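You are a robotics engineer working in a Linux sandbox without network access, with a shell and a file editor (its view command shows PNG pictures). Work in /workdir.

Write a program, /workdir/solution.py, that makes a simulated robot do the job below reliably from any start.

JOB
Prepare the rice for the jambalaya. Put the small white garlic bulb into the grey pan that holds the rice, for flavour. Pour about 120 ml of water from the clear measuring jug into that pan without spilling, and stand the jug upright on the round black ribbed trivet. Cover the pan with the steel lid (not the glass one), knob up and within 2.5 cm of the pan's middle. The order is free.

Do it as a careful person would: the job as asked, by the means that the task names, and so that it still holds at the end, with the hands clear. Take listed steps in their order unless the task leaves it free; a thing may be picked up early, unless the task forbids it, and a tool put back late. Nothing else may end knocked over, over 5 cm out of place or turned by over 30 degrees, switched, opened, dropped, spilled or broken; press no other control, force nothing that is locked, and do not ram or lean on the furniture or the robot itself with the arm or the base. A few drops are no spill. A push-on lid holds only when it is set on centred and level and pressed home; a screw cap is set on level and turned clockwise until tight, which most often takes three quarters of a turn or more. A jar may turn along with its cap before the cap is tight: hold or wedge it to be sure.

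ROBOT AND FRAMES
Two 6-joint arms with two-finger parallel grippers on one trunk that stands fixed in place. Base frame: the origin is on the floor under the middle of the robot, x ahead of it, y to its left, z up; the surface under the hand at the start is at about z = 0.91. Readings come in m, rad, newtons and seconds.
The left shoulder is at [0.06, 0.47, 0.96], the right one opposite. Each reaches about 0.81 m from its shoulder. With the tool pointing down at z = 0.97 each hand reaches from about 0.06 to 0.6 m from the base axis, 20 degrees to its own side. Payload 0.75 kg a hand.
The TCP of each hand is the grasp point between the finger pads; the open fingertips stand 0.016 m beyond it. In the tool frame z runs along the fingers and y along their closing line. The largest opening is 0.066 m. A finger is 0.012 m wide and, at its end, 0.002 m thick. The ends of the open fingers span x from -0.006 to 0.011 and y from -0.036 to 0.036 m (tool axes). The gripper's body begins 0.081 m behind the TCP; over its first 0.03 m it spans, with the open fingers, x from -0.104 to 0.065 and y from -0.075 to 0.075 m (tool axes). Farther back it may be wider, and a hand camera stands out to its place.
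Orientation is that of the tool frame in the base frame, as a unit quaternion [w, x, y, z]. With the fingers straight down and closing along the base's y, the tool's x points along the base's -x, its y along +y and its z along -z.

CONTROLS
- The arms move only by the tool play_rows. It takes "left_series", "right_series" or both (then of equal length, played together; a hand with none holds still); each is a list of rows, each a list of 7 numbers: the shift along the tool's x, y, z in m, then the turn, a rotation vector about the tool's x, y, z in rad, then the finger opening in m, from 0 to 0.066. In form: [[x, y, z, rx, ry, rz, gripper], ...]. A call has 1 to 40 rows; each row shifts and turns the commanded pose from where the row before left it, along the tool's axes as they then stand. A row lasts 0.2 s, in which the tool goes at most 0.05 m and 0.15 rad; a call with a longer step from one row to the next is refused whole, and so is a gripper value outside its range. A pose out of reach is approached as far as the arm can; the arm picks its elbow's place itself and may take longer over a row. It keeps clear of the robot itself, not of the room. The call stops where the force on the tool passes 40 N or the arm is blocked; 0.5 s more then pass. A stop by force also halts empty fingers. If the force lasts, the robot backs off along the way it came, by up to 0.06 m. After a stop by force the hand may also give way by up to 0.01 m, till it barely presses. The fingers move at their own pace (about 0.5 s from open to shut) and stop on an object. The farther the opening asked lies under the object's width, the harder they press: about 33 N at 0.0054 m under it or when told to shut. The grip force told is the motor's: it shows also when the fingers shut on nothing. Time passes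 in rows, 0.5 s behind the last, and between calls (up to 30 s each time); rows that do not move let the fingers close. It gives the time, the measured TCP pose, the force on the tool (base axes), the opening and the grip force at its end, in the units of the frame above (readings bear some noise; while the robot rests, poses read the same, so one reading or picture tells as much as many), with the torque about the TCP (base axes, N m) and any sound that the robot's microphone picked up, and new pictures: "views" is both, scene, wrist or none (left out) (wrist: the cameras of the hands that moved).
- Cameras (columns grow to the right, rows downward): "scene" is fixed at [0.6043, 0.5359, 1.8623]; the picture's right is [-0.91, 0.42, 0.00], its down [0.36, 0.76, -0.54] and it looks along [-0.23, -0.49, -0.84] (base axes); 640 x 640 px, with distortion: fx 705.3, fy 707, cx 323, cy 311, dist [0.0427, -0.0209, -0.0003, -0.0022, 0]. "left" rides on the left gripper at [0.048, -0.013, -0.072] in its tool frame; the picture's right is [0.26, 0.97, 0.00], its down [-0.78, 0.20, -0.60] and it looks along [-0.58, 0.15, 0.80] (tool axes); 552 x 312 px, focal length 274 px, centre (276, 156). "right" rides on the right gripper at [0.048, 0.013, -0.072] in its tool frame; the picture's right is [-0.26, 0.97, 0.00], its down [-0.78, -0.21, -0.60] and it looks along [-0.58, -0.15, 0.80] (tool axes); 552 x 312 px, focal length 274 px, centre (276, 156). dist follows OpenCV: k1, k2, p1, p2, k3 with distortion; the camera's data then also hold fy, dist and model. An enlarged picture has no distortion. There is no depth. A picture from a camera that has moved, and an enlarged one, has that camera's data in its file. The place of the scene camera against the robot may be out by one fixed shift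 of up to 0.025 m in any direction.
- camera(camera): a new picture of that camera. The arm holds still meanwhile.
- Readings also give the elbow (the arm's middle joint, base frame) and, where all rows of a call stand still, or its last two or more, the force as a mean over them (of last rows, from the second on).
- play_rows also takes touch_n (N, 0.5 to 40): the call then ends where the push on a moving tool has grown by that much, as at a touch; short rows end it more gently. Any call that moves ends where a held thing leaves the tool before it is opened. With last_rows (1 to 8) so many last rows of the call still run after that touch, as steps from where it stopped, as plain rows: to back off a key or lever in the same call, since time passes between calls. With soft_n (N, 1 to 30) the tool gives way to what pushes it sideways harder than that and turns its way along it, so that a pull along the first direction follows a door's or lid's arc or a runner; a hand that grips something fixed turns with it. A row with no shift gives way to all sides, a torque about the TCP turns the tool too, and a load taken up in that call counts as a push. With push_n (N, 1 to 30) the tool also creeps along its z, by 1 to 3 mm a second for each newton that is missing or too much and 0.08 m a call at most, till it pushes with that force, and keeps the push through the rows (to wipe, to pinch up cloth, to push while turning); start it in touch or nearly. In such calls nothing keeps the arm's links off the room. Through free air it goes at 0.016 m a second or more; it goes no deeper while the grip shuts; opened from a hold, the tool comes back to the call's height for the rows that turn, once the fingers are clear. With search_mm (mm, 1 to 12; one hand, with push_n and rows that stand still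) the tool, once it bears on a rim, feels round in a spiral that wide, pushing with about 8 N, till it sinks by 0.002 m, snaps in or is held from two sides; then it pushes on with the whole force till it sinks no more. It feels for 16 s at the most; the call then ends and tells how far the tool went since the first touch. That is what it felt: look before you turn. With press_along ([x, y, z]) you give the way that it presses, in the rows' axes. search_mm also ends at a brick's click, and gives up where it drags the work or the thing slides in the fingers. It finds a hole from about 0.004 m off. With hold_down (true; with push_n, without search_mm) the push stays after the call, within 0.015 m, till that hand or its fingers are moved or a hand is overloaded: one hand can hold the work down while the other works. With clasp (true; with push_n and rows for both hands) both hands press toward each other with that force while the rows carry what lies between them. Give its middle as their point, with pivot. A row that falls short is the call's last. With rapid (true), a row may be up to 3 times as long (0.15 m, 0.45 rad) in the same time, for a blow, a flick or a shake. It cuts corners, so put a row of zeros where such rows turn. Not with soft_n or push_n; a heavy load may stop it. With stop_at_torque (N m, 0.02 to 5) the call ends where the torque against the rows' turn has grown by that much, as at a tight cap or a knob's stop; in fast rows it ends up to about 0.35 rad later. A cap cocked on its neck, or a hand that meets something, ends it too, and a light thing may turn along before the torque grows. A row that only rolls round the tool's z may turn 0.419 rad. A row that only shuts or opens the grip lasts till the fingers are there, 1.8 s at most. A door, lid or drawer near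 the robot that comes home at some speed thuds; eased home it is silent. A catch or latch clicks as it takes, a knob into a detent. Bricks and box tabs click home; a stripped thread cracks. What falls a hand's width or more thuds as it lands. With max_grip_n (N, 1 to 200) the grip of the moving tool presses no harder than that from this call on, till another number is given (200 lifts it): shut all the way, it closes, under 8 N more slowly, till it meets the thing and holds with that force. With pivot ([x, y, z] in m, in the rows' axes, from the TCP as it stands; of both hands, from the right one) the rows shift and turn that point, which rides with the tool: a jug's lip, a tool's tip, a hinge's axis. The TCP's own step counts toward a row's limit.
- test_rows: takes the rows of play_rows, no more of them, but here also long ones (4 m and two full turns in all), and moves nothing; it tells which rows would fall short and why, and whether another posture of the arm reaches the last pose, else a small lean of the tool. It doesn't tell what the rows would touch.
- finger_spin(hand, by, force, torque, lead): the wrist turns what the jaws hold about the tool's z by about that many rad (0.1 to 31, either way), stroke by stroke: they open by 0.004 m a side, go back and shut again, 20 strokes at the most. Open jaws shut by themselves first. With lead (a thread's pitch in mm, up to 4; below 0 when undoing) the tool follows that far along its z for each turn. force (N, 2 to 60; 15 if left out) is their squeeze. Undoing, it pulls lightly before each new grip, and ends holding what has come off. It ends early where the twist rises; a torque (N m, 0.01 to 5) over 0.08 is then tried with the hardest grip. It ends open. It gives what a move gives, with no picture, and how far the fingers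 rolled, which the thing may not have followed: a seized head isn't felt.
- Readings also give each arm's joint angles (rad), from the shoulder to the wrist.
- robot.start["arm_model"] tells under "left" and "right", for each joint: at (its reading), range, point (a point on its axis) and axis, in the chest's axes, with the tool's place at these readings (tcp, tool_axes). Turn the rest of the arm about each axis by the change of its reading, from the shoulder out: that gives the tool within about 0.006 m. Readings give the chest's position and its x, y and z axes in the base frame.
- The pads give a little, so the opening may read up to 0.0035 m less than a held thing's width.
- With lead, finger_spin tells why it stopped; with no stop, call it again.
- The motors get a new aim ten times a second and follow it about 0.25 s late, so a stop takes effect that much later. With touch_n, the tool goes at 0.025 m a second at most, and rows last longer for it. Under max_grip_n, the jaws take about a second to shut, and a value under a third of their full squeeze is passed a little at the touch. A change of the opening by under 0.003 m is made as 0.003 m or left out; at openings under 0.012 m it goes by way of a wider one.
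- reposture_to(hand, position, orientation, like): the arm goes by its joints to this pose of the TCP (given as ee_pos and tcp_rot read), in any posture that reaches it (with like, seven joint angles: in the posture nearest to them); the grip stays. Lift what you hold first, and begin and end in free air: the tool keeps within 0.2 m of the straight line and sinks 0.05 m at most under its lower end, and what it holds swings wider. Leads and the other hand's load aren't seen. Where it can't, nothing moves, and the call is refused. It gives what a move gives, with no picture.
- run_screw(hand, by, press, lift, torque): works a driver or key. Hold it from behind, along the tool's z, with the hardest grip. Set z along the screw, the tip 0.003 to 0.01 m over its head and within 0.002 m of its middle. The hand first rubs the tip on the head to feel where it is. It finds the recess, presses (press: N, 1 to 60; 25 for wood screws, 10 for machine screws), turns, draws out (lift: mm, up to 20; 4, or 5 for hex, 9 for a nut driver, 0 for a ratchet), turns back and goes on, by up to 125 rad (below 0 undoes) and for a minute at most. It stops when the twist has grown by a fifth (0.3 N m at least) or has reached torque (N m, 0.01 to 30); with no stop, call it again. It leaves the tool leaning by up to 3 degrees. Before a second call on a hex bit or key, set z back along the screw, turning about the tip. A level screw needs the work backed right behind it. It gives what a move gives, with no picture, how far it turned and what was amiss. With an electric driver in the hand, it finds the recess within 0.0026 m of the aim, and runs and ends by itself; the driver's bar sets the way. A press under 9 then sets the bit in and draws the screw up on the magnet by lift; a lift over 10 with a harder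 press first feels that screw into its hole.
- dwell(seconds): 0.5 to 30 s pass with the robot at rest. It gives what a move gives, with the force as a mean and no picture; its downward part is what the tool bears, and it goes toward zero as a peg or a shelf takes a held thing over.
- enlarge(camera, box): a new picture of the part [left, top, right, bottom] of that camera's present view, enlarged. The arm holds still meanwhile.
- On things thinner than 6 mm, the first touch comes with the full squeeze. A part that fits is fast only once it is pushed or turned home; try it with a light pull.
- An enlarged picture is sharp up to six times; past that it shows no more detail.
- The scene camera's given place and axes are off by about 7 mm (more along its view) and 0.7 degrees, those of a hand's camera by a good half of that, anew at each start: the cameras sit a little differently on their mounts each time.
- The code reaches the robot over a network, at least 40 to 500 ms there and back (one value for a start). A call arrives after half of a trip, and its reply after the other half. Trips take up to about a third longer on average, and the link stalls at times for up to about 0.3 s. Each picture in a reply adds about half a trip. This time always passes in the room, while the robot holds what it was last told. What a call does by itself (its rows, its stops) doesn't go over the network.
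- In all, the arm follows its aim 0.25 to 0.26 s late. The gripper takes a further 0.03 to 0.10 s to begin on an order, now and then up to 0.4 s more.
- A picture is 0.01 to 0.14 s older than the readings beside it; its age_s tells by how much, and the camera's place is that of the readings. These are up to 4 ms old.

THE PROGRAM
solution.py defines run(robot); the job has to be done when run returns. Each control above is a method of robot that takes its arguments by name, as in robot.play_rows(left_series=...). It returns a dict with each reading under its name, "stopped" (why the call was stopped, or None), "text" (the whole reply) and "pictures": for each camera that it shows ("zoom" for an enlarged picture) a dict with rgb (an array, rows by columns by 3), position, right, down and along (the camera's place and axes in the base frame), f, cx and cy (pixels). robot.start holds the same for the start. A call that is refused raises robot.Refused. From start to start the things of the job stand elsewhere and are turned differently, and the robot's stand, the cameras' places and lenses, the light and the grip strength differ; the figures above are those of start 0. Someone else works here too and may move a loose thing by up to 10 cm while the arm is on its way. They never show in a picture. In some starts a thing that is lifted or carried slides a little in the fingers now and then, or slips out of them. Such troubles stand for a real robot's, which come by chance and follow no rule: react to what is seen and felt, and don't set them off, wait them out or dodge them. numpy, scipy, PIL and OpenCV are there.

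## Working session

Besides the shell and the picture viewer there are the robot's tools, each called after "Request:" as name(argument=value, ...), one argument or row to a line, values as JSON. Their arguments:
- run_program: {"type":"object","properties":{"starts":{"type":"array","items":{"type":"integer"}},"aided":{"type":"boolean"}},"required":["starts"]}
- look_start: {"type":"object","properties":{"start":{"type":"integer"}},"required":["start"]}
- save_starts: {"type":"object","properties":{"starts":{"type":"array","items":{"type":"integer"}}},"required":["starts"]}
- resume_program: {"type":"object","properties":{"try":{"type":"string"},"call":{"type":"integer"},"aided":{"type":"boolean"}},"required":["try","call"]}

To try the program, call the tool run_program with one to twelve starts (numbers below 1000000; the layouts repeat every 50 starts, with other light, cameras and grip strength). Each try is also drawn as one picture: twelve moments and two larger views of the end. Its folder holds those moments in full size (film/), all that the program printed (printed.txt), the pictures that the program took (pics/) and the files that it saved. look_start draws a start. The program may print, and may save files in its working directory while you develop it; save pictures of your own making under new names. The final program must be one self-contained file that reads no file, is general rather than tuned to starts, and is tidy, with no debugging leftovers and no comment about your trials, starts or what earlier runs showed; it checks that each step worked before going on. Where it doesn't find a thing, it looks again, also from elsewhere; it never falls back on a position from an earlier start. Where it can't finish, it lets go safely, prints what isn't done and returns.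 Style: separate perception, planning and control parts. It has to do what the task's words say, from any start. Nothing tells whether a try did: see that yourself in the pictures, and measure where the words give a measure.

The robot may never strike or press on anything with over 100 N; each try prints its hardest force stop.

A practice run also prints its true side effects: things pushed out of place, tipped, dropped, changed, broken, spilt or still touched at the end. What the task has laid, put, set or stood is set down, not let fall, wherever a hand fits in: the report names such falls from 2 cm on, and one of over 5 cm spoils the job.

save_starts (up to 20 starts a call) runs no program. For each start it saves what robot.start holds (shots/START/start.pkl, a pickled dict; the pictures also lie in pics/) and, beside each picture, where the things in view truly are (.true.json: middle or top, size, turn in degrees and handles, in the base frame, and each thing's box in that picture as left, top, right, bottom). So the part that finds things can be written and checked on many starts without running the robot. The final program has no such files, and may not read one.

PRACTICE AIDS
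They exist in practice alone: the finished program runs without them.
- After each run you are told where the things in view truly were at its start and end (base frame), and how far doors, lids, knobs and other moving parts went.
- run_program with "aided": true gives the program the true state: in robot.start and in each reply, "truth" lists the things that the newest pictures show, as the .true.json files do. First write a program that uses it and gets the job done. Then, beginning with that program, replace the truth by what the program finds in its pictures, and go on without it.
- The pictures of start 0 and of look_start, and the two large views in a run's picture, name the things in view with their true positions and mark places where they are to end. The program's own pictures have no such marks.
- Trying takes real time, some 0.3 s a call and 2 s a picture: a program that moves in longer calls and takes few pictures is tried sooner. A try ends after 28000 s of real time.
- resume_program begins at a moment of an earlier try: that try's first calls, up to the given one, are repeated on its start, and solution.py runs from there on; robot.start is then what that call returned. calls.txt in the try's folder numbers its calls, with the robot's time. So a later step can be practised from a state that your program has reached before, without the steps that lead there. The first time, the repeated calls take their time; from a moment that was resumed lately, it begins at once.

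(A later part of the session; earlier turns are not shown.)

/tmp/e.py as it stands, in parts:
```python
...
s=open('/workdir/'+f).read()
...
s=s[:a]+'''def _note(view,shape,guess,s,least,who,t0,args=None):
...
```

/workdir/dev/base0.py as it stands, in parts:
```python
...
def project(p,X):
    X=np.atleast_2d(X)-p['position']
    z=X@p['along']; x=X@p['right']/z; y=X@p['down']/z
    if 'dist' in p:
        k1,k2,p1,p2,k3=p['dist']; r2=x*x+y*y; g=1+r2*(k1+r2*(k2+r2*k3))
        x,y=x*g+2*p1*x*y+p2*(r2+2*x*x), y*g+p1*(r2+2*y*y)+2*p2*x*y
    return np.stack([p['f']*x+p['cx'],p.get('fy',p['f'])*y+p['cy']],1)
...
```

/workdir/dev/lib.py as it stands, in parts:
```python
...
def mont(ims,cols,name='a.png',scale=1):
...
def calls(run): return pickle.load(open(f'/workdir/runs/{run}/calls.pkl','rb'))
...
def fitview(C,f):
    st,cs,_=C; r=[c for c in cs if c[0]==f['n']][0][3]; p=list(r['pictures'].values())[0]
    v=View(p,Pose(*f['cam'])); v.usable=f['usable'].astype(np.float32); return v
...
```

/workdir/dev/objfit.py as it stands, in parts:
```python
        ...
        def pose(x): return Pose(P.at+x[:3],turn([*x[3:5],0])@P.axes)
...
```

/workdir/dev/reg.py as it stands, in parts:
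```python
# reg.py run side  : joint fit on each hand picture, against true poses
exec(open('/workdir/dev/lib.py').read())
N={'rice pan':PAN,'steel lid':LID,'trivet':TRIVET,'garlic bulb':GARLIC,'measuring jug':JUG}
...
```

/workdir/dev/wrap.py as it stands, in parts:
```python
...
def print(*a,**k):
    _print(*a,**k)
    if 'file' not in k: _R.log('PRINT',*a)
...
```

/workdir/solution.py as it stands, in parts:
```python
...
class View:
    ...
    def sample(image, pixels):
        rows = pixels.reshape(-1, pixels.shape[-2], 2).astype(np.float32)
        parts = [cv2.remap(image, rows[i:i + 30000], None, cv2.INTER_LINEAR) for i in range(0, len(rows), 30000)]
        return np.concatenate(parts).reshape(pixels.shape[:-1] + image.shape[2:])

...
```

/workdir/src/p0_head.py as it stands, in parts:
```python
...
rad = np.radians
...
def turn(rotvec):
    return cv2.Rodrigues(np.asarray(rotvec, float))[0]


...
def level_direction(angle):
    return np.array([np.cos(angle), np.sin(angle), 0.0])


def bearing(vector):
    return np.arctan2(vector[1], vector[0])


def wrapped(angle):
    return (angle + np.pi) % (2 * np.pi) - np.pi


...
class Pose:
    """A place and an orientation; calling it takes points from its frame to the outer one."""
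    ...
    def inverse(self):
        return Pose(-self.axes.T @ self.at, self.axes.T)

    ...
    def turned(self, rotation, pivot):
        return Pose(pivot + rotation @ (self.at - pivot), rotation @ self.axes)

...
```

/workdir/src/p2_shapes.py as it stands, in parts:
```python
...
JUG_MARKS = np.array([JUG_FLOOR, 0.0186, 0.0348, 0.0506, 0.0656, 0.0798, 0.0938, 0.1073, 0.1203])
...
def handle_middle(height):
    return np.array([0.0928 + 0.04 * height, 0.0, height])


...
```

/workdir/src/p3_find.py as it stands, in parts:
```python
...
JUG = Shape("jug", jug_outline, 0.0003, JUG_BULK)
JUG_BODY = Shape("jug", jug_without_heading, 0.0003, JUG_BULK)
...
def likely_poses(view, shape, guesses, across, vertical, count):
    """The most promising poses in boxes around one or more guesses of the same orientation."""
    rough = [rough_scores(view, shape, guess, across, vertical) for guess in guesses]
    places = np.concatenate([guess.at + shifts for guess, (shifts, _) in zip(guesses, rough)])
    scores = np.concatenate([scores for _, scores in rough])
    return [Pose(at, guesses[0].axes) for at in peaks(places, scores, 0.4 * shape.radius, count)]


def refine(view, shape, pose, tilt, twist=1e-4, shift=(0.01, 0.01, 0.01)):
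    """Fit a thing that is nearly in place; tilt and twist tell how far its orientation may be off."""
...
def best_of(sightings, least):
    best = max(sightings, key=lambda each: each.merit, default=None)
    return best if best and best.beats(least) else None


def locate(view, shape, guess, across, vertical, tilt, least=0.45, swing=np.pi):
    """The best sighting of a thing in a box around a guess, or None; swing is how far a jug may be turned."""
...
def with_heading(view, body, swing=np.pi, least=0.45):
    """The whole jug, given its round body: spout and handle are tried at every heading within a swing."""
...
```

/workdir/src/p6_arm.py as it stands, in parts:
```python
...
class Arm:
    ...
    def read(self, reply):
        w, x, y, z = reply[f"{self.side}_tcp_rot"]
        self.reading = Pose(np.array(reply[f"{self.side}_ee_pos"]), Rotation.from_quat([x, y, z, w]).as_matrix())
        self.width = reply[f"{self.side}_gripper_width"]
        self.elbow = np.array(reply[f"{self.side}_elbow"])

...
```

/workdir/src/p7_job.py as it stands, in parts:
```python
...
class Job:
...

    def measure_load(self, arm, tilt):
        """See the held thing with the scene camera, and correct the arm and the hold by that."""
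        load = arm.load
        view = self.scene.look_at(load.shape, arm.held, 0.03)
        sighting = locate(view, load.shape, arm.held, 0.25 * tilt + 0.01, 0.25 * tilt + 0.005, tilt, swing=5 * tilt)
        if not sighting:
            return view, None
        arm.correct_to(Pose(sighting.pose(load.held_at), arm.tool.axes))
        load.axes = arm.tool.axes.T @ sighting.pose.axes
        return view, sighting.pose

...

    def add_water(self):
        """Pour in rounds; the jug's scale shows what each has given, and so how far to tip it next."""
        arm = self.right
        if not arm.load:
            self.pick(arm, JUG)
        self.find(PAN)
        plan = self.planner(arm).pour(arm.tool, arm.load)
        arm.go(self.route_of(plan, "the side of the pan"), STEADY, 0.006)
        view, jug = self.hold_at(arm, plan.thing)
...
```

View /workdir/pics/a.png

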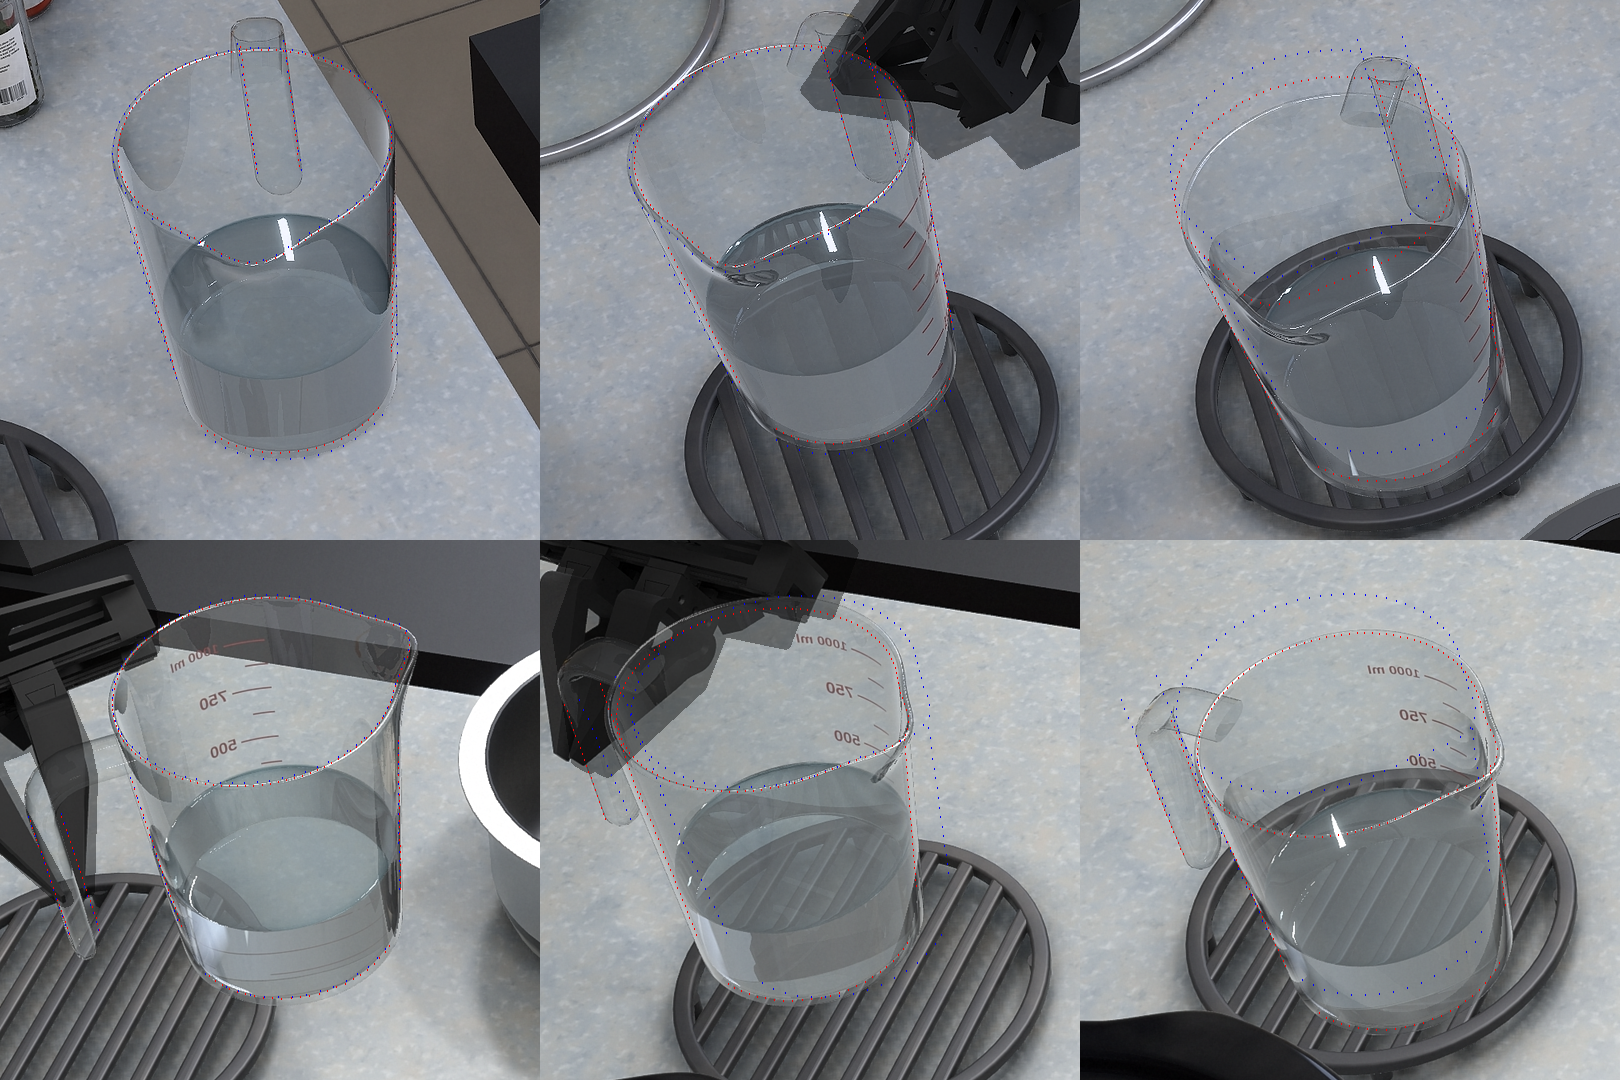

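```bash
cd /workdir; cat > dev/jugtest.py <<'EOF'
exec(open('/workdir/dev/lib.py').read())
_mm=lambda v:np.round(np.asarray(v)*1000).astype(int).tolist()
def cases(runs):
    for run in runs:
        C=calls(run); shift=None
        for f in C[2]:
            if f['shape']=='PAN' and f['who']=='confirm' and f['n']>20 and shift is None and f['truth']: shift=(f['pose'][0]-f['truth']['centre'])*[1,1,0]
            if f['shape']=='JUG' and f['who'] in('confirm','measure_load','add_water') and f['truth'] and shift is not None and f['truth']['tilt']<20:
                g=Pose(*f['guess']); t=f['truth']
                if np.linalg.norm(g([0.013,0,0.0725])-t['centre']-shift)<0.05: yield run,f,fitview(C,f),g,np.array(t['centre'])+shift,t
def report(s,c,t): return 'none' if not s else f"{s.support:.2f} {_mm(s.pose([0.013,0,0.0725])-c)} t{np.degrees(s.pose.tilt)-t['tilt']:.1f} y{np.degrees(wrapped(s.pose.yaw-rad(t['yaw']))):.0f}"
EOF
cat > dev/t.py <<'EOF'
exec(open('/workdir/dev/jugtest.py').read())
def loc2(view,guess,across,tilt,swing):
    leans=[np.zeros(3)]+([tilt*level_direction(a) for a in rad(np.arange(0,360,60))] if tilt>0.04 else [])
    gs=[guess.turned(turn(l),guess(handle_middle(0.096))) for l in leans]
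    S=[refine(view,JUG_BODY,p,min(tilt,0.04),shift=[0.01,0.01,1e-4]) for g in gs for p in likely_poses(view,JUG_BODY,[g],across,0.002,2)]
    b=best_of(S,0.3)
    return b,b and with_heading(view,b.pose,swing,0.3)
for run,f,v,g,c,t in cases(['016_start0','016_start7','016_start15','016_start27']):
    a=f['args']; s=locate(v,JUG,g,*a[:3],0.3,a[4]); b,s2=loc2(v,g,max(a[0],0.025),a[2],a[4])
    print(run[9:],f['n'],f['who'][:4],'guess',_mm(g([0.013,0,0.0725])-c),'hz',_mm((g(handle_middle(0.096))-(c+Pose(*f['pose']).axes@[0.0836,0,0.0235]))[2]),'|',report(s,c,t),'|',report(b,c,t),'|',report(s2,c,t))
EOF
python3 dev/t.py
```

```text
0 50 conf guess [2, -3, 1] hz -1 | 0.75 [-3, -21, -16] t1.5 y-0 | 0.64 [2, -2, 1] t1.5 y-0 | 0.74 [1, -4, -2] t1.3 y-0
0 63 conf guess [-14, -11, 1] hz 0 | 0.80 [0, -6, -4] t0.4 y-0 | 0.60 [0, 0, 2] t1.8 y-9 | 0.61 [11, 0, 1] t2.2 y47
0 81 meas guess [5, -23, 2] hz 2 | 0.72 [0, -3, 0] t-1.0 y1 | 0.65 [-1, -2, 2] t-0.7 y-6 | 0.73 [0, -2, 2] t-0.9 y1
0 83 meas guess [3, -4, -2] hz -3 | 0.78 [1, -3, 0] t-1.5 y1 | 0.71 [0, -7, -4] t-1.5 y-1 | 0.74 [0, -6, -3] t-1.4 y-0
0 88 meas guess [-6, 13, -19] hz -18 | 0.90 [3, -6, -4] t0.2 y1 | 0.51 [2, -21, -23] t0.8 y-3 | 0.51 [2, -22, -19] t0.6 y1
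0 91 meas guess [2, -3, -3] hz -4 | 0.81 [0, -20, -16] t-0.3 y1 | 0.57 [0, -7, -3] t-0.3 y1 | 0.71 [0, -10, -5] t-0.0 y2
0 93 meas guess [1, -20, -17] hz -17 | 0.80 [1, -20, -17] t-0.7 y1 | 0.69 [1, -23, -19] t-0.8 y1 | 0.82 [1, -21, -17] t-0.7 y1
0 106 conf guess [0, -30, 0] hz 1 | 0.44 [3, -16, -3] t0.5 y-2 | 0.44 [1, -12, 1] t1.6 y1 | 0.45 [1, -12, 1] t1.8 y1
0 107 conf guess [0, -30, 0] hz 1 | 0.50 [3, -18, -6] t0.6 y-2 | 0.37 [1, -10, 3] t1.3 y1 | 0.43 [0, 11, 3] t1.3 y-110
0 108 conf guess [0, -30, 0] hz 1 | 0.49 [3, -18, -6] t0.5 y-2 | 0.39 [1, -10, 3] t1.6 y1 | 0.43 [1, -11, 2] t1.8 y1
7 49 conf guess [-7, 1, 1] hz 0 | 0.95 [-11, -2, -4] t0.2 y-0 | 0.82 [-8, 0, -1] t0.2 y-0 | 0.95 [-11, -1, -3] t0.2 y-1
7 68 meas guess [-3, 7, -12] hz -8 | 0.86 [-16, -8, -10] t1.1 y1 | 0.73 [-16, -9, -9] t1.2 y-7 | 0.86 [-16, -8, -10] t1.1 y1
7 71 meas guess [-17, -7, -10] hz -9 | 0.87 [-19, -8, -13] t-0.7 y0 | 0.79 [-15, -6, -10] t-0.4 y1 | 0.82 [-17, -7, -12] t-0.6 y2
7 74 meas guess [-19, -8, -14] hz -14 | 0.87 [-20, -8, -14] t-0.8 y0 | 0.76 [-21, -9, -16] t-0.7 y0 | 0.85 [-20, -9, -15] t-0.8 y0
7 81 meas guess [-22, -1, -14] hz -17 | 0.67 [-33, -22, -35] t0.5 y2 | 0.59 [-15, -8, -11] t2.4 y2 | 0.61 [-14, -8, -10] t2.7 y1
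7 100 conf guess [-24, -20, 0] hz 0 | 0.76 [-18, -12, -16] t0.9 y0 | 0.64 [-6, -2, -1] t0.4 y-2 | 0.77 [-8, -4, -5] t0.2 y-0
15 47 conf guess [1, -1, 1] hz 0 | 0.91 [0, -1, -2] t0.6 y-0 | 0.88 [0, -1, -1] t0.7 y-0 | 0.91 [0, -1, -2] t0.6 y-0
15 63 meas guess [7, 23, -16] hz -11 | 0.75 [-13, 30, -25] t1.1 y1 | 0.74 [-9, 16, -11] t-1.5 y11 | 0.90 [-8, 18, -10] t-1.5 y0
15 66 meas guess [-14, 32, -27] hz -29 | 0.80 [-2, 3, -2] t0.4 y2 | 0.54 [-11, 29, -25] t-1.2 y2 | 0.65 [-12, 29, -25] t-1.5 y4
15 69 meas guess [-1, 3, -1] hz -1 | 0.86 [-1, 4, -1] t0.5 y-0 | 0.81 [-3, 6, -3] t0.5 y2 | 0.79 [-3, 6, -3] t0.5 y1
15 72 meas guess [0, -1, 1] hz 1 | 0.92 [2, -1, 0] t0.3 y-1 | 0.84 [2, 0, -1] t0.3 y-1 | 0.91 [2, -1, 0] t0.3 y-1
15 83 conf guess [0, -2, 0] hz 0 | 0.81 [2, -1, -1] t0.6 y-0 | 0.62 [2, -3, 3] t0.9 y-1 | 0.81 [2, -1, 0] t0.7 y-0
27 50 conf guess [-1, -3, 1] hz 1 | 0.95 [-4, -4, -3] t0.2 y-0 | 0.87 [-3, -4, -2] t0.2 y-0 | 0.95 [-4, -4, -3] t0.2 y-0
27 67 meas guess [7, 13, -14] hz -10 | 0.95 [-5, -1, -4] t0.2 y-0 | 0.84 [-11, -3, -9] t0.4 y12 | 0.97 [-9, 0, -8] t0.4 y-0
27 72 meas guess [-4, -4, -7] hz -8 | 0.97 [-5, 0, -4] t0.0 y1 | 0.87 [-5, 0, -5] t0.0 y-1 | 0.97 [-5, 0, -5] t0.0 y1
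27 77 meas guess [-6, 1, -3] hz -3 | 0.93 [-6, -1, -5] t0.7 y1 | 0.90 [-6, -1, -5] t0.7 y1 | 0.94 [-6, -1, -5] t0.7 y1
27 83 meas guess [-6, -3, -5] hz -5 | 0.84 [-3, -3, -4] t-0.1 y0 | 0.81 [-4, -3, -5] t-0.0 y1 | 0.86 [-3, -3, -4] t-0.1 y0
27 88 meas guess [-2, -4, -4] hz -5 | 0.85 [-2, -3, -4] t-0.0 y1 | 0.79 [-2, -3, -4] t-0.0 y1 | 0.85 [-2, -3, -4] t-0.0 y1
27 93 meas guess [-3, -3, -4] hz -4 | 0.85 [-2, -3, -4] t-0.1 y1 | 0.78 [-3, -3, -4] t-0.1 y1 | 0.84 [-2, -3, -4] t-0.1 y1
```

```bash
cd /workdir; cat > dev/t.py <<'EOF'
exec(open('/workdir/dev/jugtest.py').read())
ims=[]
for run,f,v,g,c,t in cases(['016_start0','016_start7','016_start15','016_start27']):
    if (run[9:],f['n']) in [('7',49),('27',50),('27',72),('15',47),('15',72),('0',88),('0',63)]:
        P=Pose(*f['pose']); A,Z=np.meshgrid(rad(np.arange(0,360,0.25)),np.arange(0.15,-0.005,-0.00033)); R=0.0508+0.0673*Z
        im=v.sample(v.rgb,v.project(P(np.stack([R*np.cos(A),R*np.sin(A),Z],-1))))[...,::-1].astype(np.uint8).copy()
        e=P.inverse()(v.camera.at); cv2.putText(im,f"{run} {f['n']} eye {np.degrees(bearing(e))%360:.0f}",(4,14),0,0.5,(0,255,0),1)
        for z in JUG_MARKS[1:]:
            for a in (90,270): im[int((0.15-z)/0.00033),a*4-3:a*4+3]=(0,255,0)
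        ims.append(im)
mont(ims[:7],2,scale=0.68)
EOF
python3 dev/t.py
```

```text
(no output)
```

View /workdir/pics/a.png

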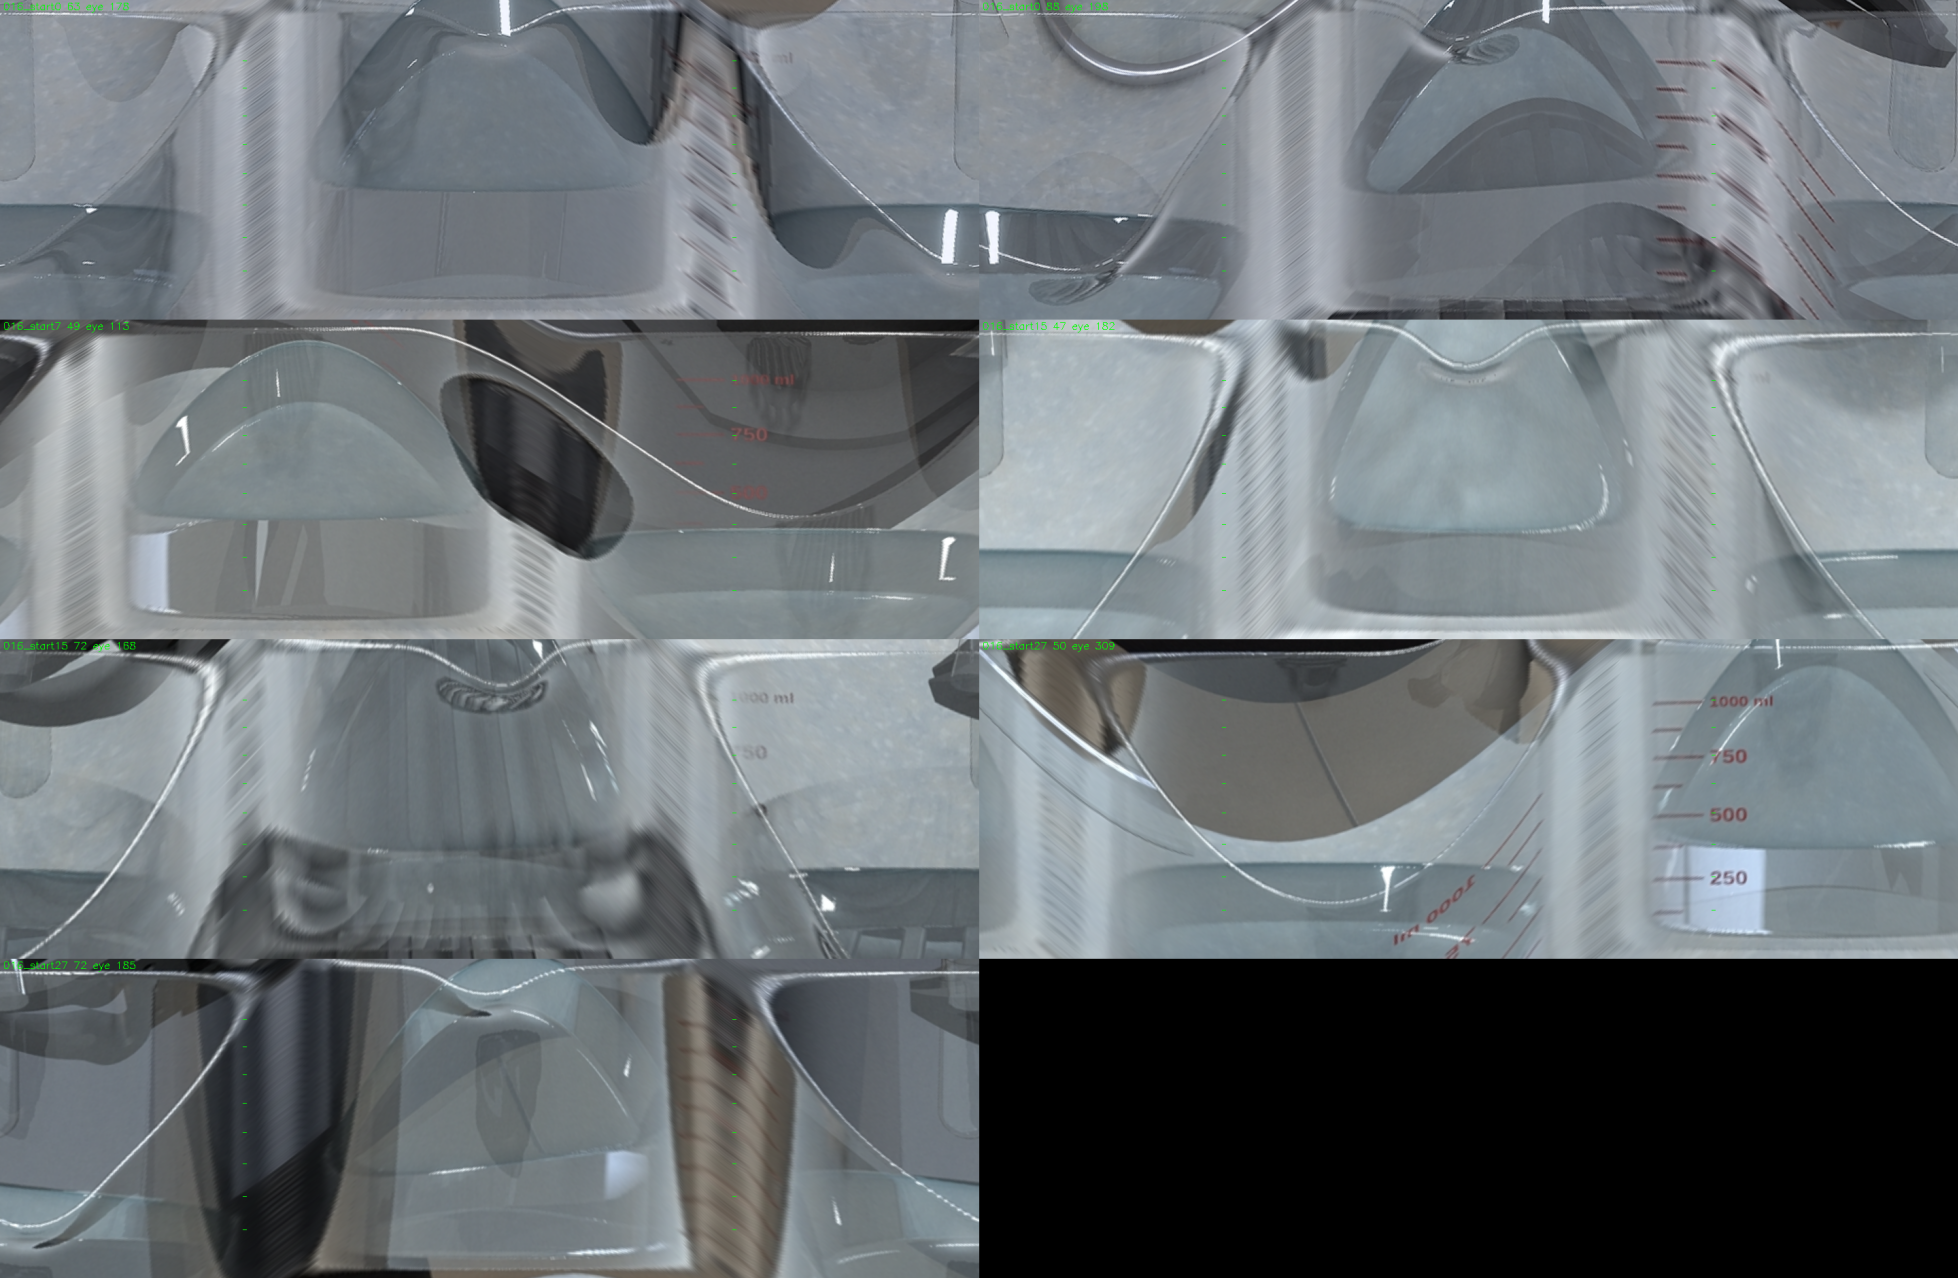

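```bash
cd /workdir; ls; wc -l src/*; cat src/p0* src/p1*
```

```text
build.sh
dev
pics
runs
shots
solution.py
src
start0
tab.py
tab2.py
  105 src/p0_head.py
  205 src/p1_engine.py
  161 src/p2_shapes.py
  222 src/p3_find.py
  147 src/p4_world.py
  358 src/p5_plan.py
  201 src/p6_arm.py
  336 src/p7_job.py
 1735 total
"""Prepare the rice: water and garlic into the pan, jug onto the trivet, steel lid on the pan.

The file has four parts: perception (outline models fitted to pictures), planning (arm
kinematics and choice of poses), control (motion of one arm) and the job itself.
Lengths are in metres, angles in radians and volumes in millilitres.
"""
from dataclasses import dataclass
from functools import cached_property, lru_cache

import cv2
import numpy as np
from scipy.spatial.transform import Rotation

COUNTER = 0.91
UP = np.array([0.0, 0.0, 1.0])
rad = np.radians


class Trouble(Exception):
    """The job cannot be carried on."""


class Setback(Trouble):
    """A step went wrong in a way that another attempt may mend."""


def unit(vector):
    return np.asarray(vector, float) / np.linalg.norm(vector)


def turn(rotvec):
    return cv2.Rodrigues(np.asarray(rotvec, float))[0]


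def rotvec_of(rotation):
    return Rotation.from_matrix(rotation).as_rotvec()


def yawed(angle):
    return turn(UP * angle)


def level_direction(angle):
    return np.array([np.cos(angle), np.sin(angle), 0.0])


def bearing(vector):
    return np.arctan2(vector[1], vector[0])


def wrapped(angle):
    return (angle + np.pi) % (2 * np.pi) - np.pi


def righting(rotation):
    """The least turn that stands a frame's z upright."""
    axis = np.cross(rotation[:, 2], UP)
    return turn(axis * np.arccos(np.clip(rotation[2, 2], -1, 1)) / max(np.linalg.norm(axis), 1e-9))


def level_distance(a, b):
    return np.hypot(a[0] - b[0], a[1] - b[1])


@dataclass(frozen=True)
class Pose:
    """A place and an orientation; calling it takes points from its frame to the outer one."""
    at: np.ndarray
    axes: np.ndarray

    def __call__(self, points):
        return np.asarray(points) @ self.axes.T + self.at

    def __matmul__(self, other):
        return Pose(self(other.at), self.axes @ other.axes)

    def inverse(self):
        return Pose(-self.axes.T @ self.at, self.axes.T)

    def shifted(self, shift):
        return Pose(self.at + shift, self.axes)

    def advanced(self, distance):
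        return self.shifted(self.axes[:, 2] * distance)

    def turned(self, rotation, pivot):
        return Pose(pivot + rotation @ (self.at - pivot), rotation @ self.axes)

    def towards(self, other, share):
        swing = rotvec_of(other.axes @ self.axes.T)
        return Pose(self.at + share * (other.at - self.at), turn(share * swing) @ self.axes)

    def gap_to(self, other):
        """Distance and angle to another pose."""
        return np.linalg.norm(other.at - self.at), np.linalg.norm(rotvec_of(other.axes @ self.axes.T))

    @property
    def yaw(self):
        return bearing(self.axes[:, 0])

    @property
    def tilt(self):
        return np.arccos(np.clip(self.axes[2, 2], -1, 1))


# ======================================================================================
# Perception: pictures and outline fitting
# ======================================================================================

GROUP = 4  # neighbouring outline points that are judged together


class View:
    """One picture, with the camera that took it."""

    def __init__(self, picture, camera=None):
        self.rgb = picture["rgb"].astype(np.float32)
        self.height, self.width = self.rgb.shape[:2]
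        self.camera = camera or self.reported_camera(picture)
        self.focal = np.array([picture["f"], picture.get("fy", picture["f"])])
        self.centre = np.array([picture["cx"], picture["cy"]]) - 0.5
        self.distortion = picture.get("dist")
        self.usable = np.zeros((self.height, self.width), np.float32)
        self.usable[3:-3, 3:-3] = 1
        grey = self.rgb.mean(axis=2)
        red, green, blue = np.moveaxis(self.rgb, 2, 0)
        self.layers = {"light": np.log(grey + 25),
                       "teal": (0.75 * green + 0.25 * blue - red) / (grey + 40),
                       "warm": (red - blue) / (grey + 40)}
        self.slopes = {}

    @staticmethod
    def reported_camera(picture):
        axes = np.column_stack([picture["right"], picture["down"], picture["along"]])
        return Pose(np.array(picture["position"], float), Rotation.from_matrix(axes).as_matrix())

    def project(self, points):
        local = (points - self.camera.at) @ self.camera.axes
        flat = local[..., :2] / np.maximum(local[..., 2:], 1e-3)
        if self.distortion is not None:
            k1, k2, p1, p2, k3 = self.distortion
            x, y = np.moveaxis(np.clip(flat, -1.2, 1.2), -1, 0)
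            r2 = x * x + y * y
            gain = r2 * (k1 + r2 * (k2 + r2 * k3))
            flat = flat + np.stack([x * gain + 2 * p1 * x * y + p2 * (r2 + 2 * x * x),
                                    y * gain + 2 * p2 * x * y + p1 * (r2 + 2 * y * y)], axis=-1)
        return flat * self.focal + self.centre

    def place_of(self, pixel, height):
        """Where the ray through a pixel passes a height."""
        ray = self.camera.axes @ [*((pixel - self.centre) / self.focal), 1.0]
        return self.camera.at + ray * (height - self.camera.at[2]) / min(ray[2], -1e-3)

    def pixels_per_metre(self, point):
        return self.focal[0] / max((point - self.camera.at) @ self.camera.axes[:, 2], 0.02)

    @staticmethod
    def sample(image, pixels):
        rows = pixels.reshape(-1, pixels.shape[-2], 2).astype(np.float32)
        parts = [cv2.remap(image, rows[i:i + 30000], None, cv2.INTER_LINEAR) for i in range(0, len(rows), 30000)]
        return np.concatenate(parts).reshape(pixels.shape[:-1] + image.shape[2:])

    def shows(self, pixels):
        return self.sample(self.usable, pixels) > 0.99

    def frames(self, points, margin):
        """Which points lie in the picture or within a margin around it."""
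        pixels, size = self.project(points), np.array([self.width, self.height])
        return (np.abs(pixels - size / 2) < size / 2 + margin).all(axis=-1)

    def hide(self, points):
        """Ignore the part of the picture that a convex body covers."""
        ahead = points[(points - self.camera.at) @ self.camera.axes[:, 2] > 0.01]
        if len(ahead) > 2:
            hull = cv2.convexHull(np.clip(self.project(ahead), -5000, 5000).round().astype(np.int32))
            cv2.fillConvexPoly(self.usable, hull, 0)
            cv2.polylines(self.usable, [hull], True, 0, 7)

    def slope(self, layer, blur, pixels, normals):
        """First and second derivative of a layer across an outline, in units of the blur."""
        if (layer, blur) not in self.slopes:
            smooth = cv2.GaussianBlur(self.layers[layer], (0, 0), blur)
            dy, dx = np.gradient(smooth)
            xx = cv2.Sobel(smooth, -1, 2, 0, ksize=1)
            yy = cv2.Sobel(smooth, -1, 0, 2, ksize=1)
            self.slopes[layer, blur] = (np.dstack([dx, dy]) * (2.5 * blur),
                                        np.dstack([xx, np.gradient(dx, axis=0), yy]) * (2.5 * blur ** 2))
        first, second = (self.sample(image, pixels) for image in self.slopes[layer, blur])
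        nx, ny = normals[..., 0], normals[..., 1]
        return (first[..., 0] * nx + first[..., 1] * ny,
                second[..., 0] * nx * nx + 2 * second[..., 1] * nx * ny + second[..., 2] * ny * ny)

    def contrast(self, kind, blur, pixels, normals, pool=lambda values: values):
        """How well the picture shows an edge of this kind; 1 is just distinct."""
        step, bend = map(pool, self.slope("light", blur, pixels, normals))
        if kind == "dark inside":
            return np.maximum(step, 0) / 0.2
        if kind == "step":
            return np.abs(step) / 0.06
        if kind == "glint":
            return np.maximum(-bend, 0) / 0.03
        if kind == "glass":
            return np.hypot(step, bend) / 0.03
        if kind == "water":
            fading = -pool(self.slope("teal", blur, pixels, normals)[0])
            return np.maximum(fading / 0.02 + np.minimum(np.abs(step), 0.15) / 0.15, 0)
        fading = -pool(self.slope("warm", blur, pixels, normals)[0])
        return np.maximum(fading / 0.03 + np.minimum(np.abs(step), 0.3) / 0.2, 0)


def clarity(contrast):
    return contrast ** 2 / (1 + contrast ** 2)


def outward(pixels):
    """Normals of a pictured curve; they point out of a circle that runs anticlockwise seen from above."""
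    tangent = np.gradient(pixels, axis=-2)
    tangent /= np.linalg.norm(tangent, axis=-1, keepdims=True) + 1e-9
    return np.stack([-tangent[..., 1], tangent[..., 0]], axis=-1)


def match(view, curves, blur, shifts, rotations=np.eye(3), stride=GROUP):
    """Mean clarity of an outline, given as (kind, points) pairs, in each of many places."""
    total, shown, count = 0, 0, 0
    for kind, points in curves:
        pixels = view.project(points[::stride] @ np.swapaxes(rotations, -1, -2) + shifts[:, None])
        visible = view.shows(pixels)
        total = total + (clarity(view.contrast(kind, blur, pixels, outward(pixels))) * visible).sum(axis=1)
        shown = shown + visible.sum(axis=1)
        count += pixels.shape[1]
    return total / np.maximum(shown, 0.6 * count)


def peaks(places, scores, apart, count):
    """The best places that lie apart from each other."""
    scores, found = scores.copy(), []
    for _ in range(min(count, len(scores))):
        best = np.argmax(scores)
        if scores[best] > 0:
            found.append(places[best])
        scores[np.linalg.norm(places - places[best], axis=1) < apart] = 0
    return found


def nearest_edges(view, kind, pixels, normals, reach, blur):
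    """For each group of outline points: how far across it the best edge lies, and its clarity."""
    across = np.arange(-np.ceil(2 * reach + 1), np.ceil(2 * reach + 1) + 0.1, 0.5 * blur)
    probes = pixels[:, None] + normals[:, None] * across[:, None]

    def pool(values):
        return values.reshape(-1, GROUP, len(across)).mean(axis=1)

    contrast = view.contrast(kind, blur, probes, normals[:, None], pool)
    visible = pool(view.shows(probes)) == 1
    left, middle, right = contrast[:, :-2], contrast[:, 1:-1], contrast[:, 2:]
    summit = (middle > left) & (middle >= right) & visible[:, 1:-1]
    merit = summit * middle / (2 + middle) * np.exp(-0.5 * (across[1:-1] / reach) ** 2)
    chosen = np.arange(len(merit)), merit.argmax(axis=1)
    left, middle, right = left[chosen], middle[chosen], right[chosen]
    fine = np.clip(0.5 * (right - left) / np.maximum(2 * middle - left - right, 1e-9), -0.5, 0.5)
    in_sight = visible[:, len(across) // 2]
    return across[1:-1][chosen[1]] + fine * 0.5 * blur, clarity(middle) * summit[chosen] * in_sight, in_sight


@dataclass
class Sighting:
    pose: Pose
    support: float  # the share of the visible outline that lies on clear edges
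    shown: float  # the share of the outline that is in the picture

    @property
    def merit(self):
        return self.support * min(1.0, self.shown / 0.6)

    def beats(self, least):
        """Whether the support is enough; the less is shown, the more it takes."""
        return self.shown > 0.15 and self.support > least + 0.3 * max(0.6 - self.shown, 0)


def fit_outline(view, curves, pose, spread, reach, slack=1.0, pivot=None):
    """Shift and turn a rigid outline, given in its own frame, until it lies on edges of the picture.

    spread tells how far it is expected from pose (three shifts, three turns), reach how many
    pixels off it may begin, and slack how many it may stay off for want of a perfect model.
    """
    points = np.concatenate([curve for _, curve in curves])
    ends = np.cumsum([len(curve) for _, curve in curves])[:-1]
    pivot = pose(points.mean(axis=0)) if pivot is None else pivot
    spread, offset = np.asarray(spread, float), np.zeros(6)

    def placed(offset):
        return pose.turned(turn(offset[3:] * spread[3:]), pivot).shifted(offset[:3] * spread[:3])

    for width in [*np.geomspace(max(reach, 1.5 * slack), 1.5 * slack, 6), 1.5 * slack]:
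        pixels = view.project(placed(offset)(points))
        parts = np.split(pixels, ends)
        normals = [outward(part) for part in parts]
        edges = [nearest_edges(view, kind, part, normal, width, 2.0 if width > 4 else 1.0)
                 for (kind, _), part, normal in zip(curves, parts, normals)]
        gaps, weights, seen = (np.concatenate(part) for part in zip(*edges))
        moves = np.stack([view.project(placed(offset + 0.01 * axis)(points)) - pixels for axis in np.eye(6)])
        jacobian = (moves * np.concatenate(normals)).sum(axis=2).reshape(6, -1, GROUP).mean(axis=2).T / 0.01
        step, noise = np.zeros(6), 0.6 * width
        for _ in range(5):
            trust = weights / (1 + ((gaps - jacobian @ step) / noise) ** 2) ** 2 / noise ** 2
            information = jacobian.T @ (jacobian * trust[:, None]) + np.eye(6)
            step = np.linalg.solve(information, jacobian.T @ (trust * gaps) - offset)
        offset += step
    support = (weights * (np.abs(gaps) < 1.5 * slack)).sum() / max(seen.sum(), 1)
    return Sighting(placed(offset), support, seen.mean())
```

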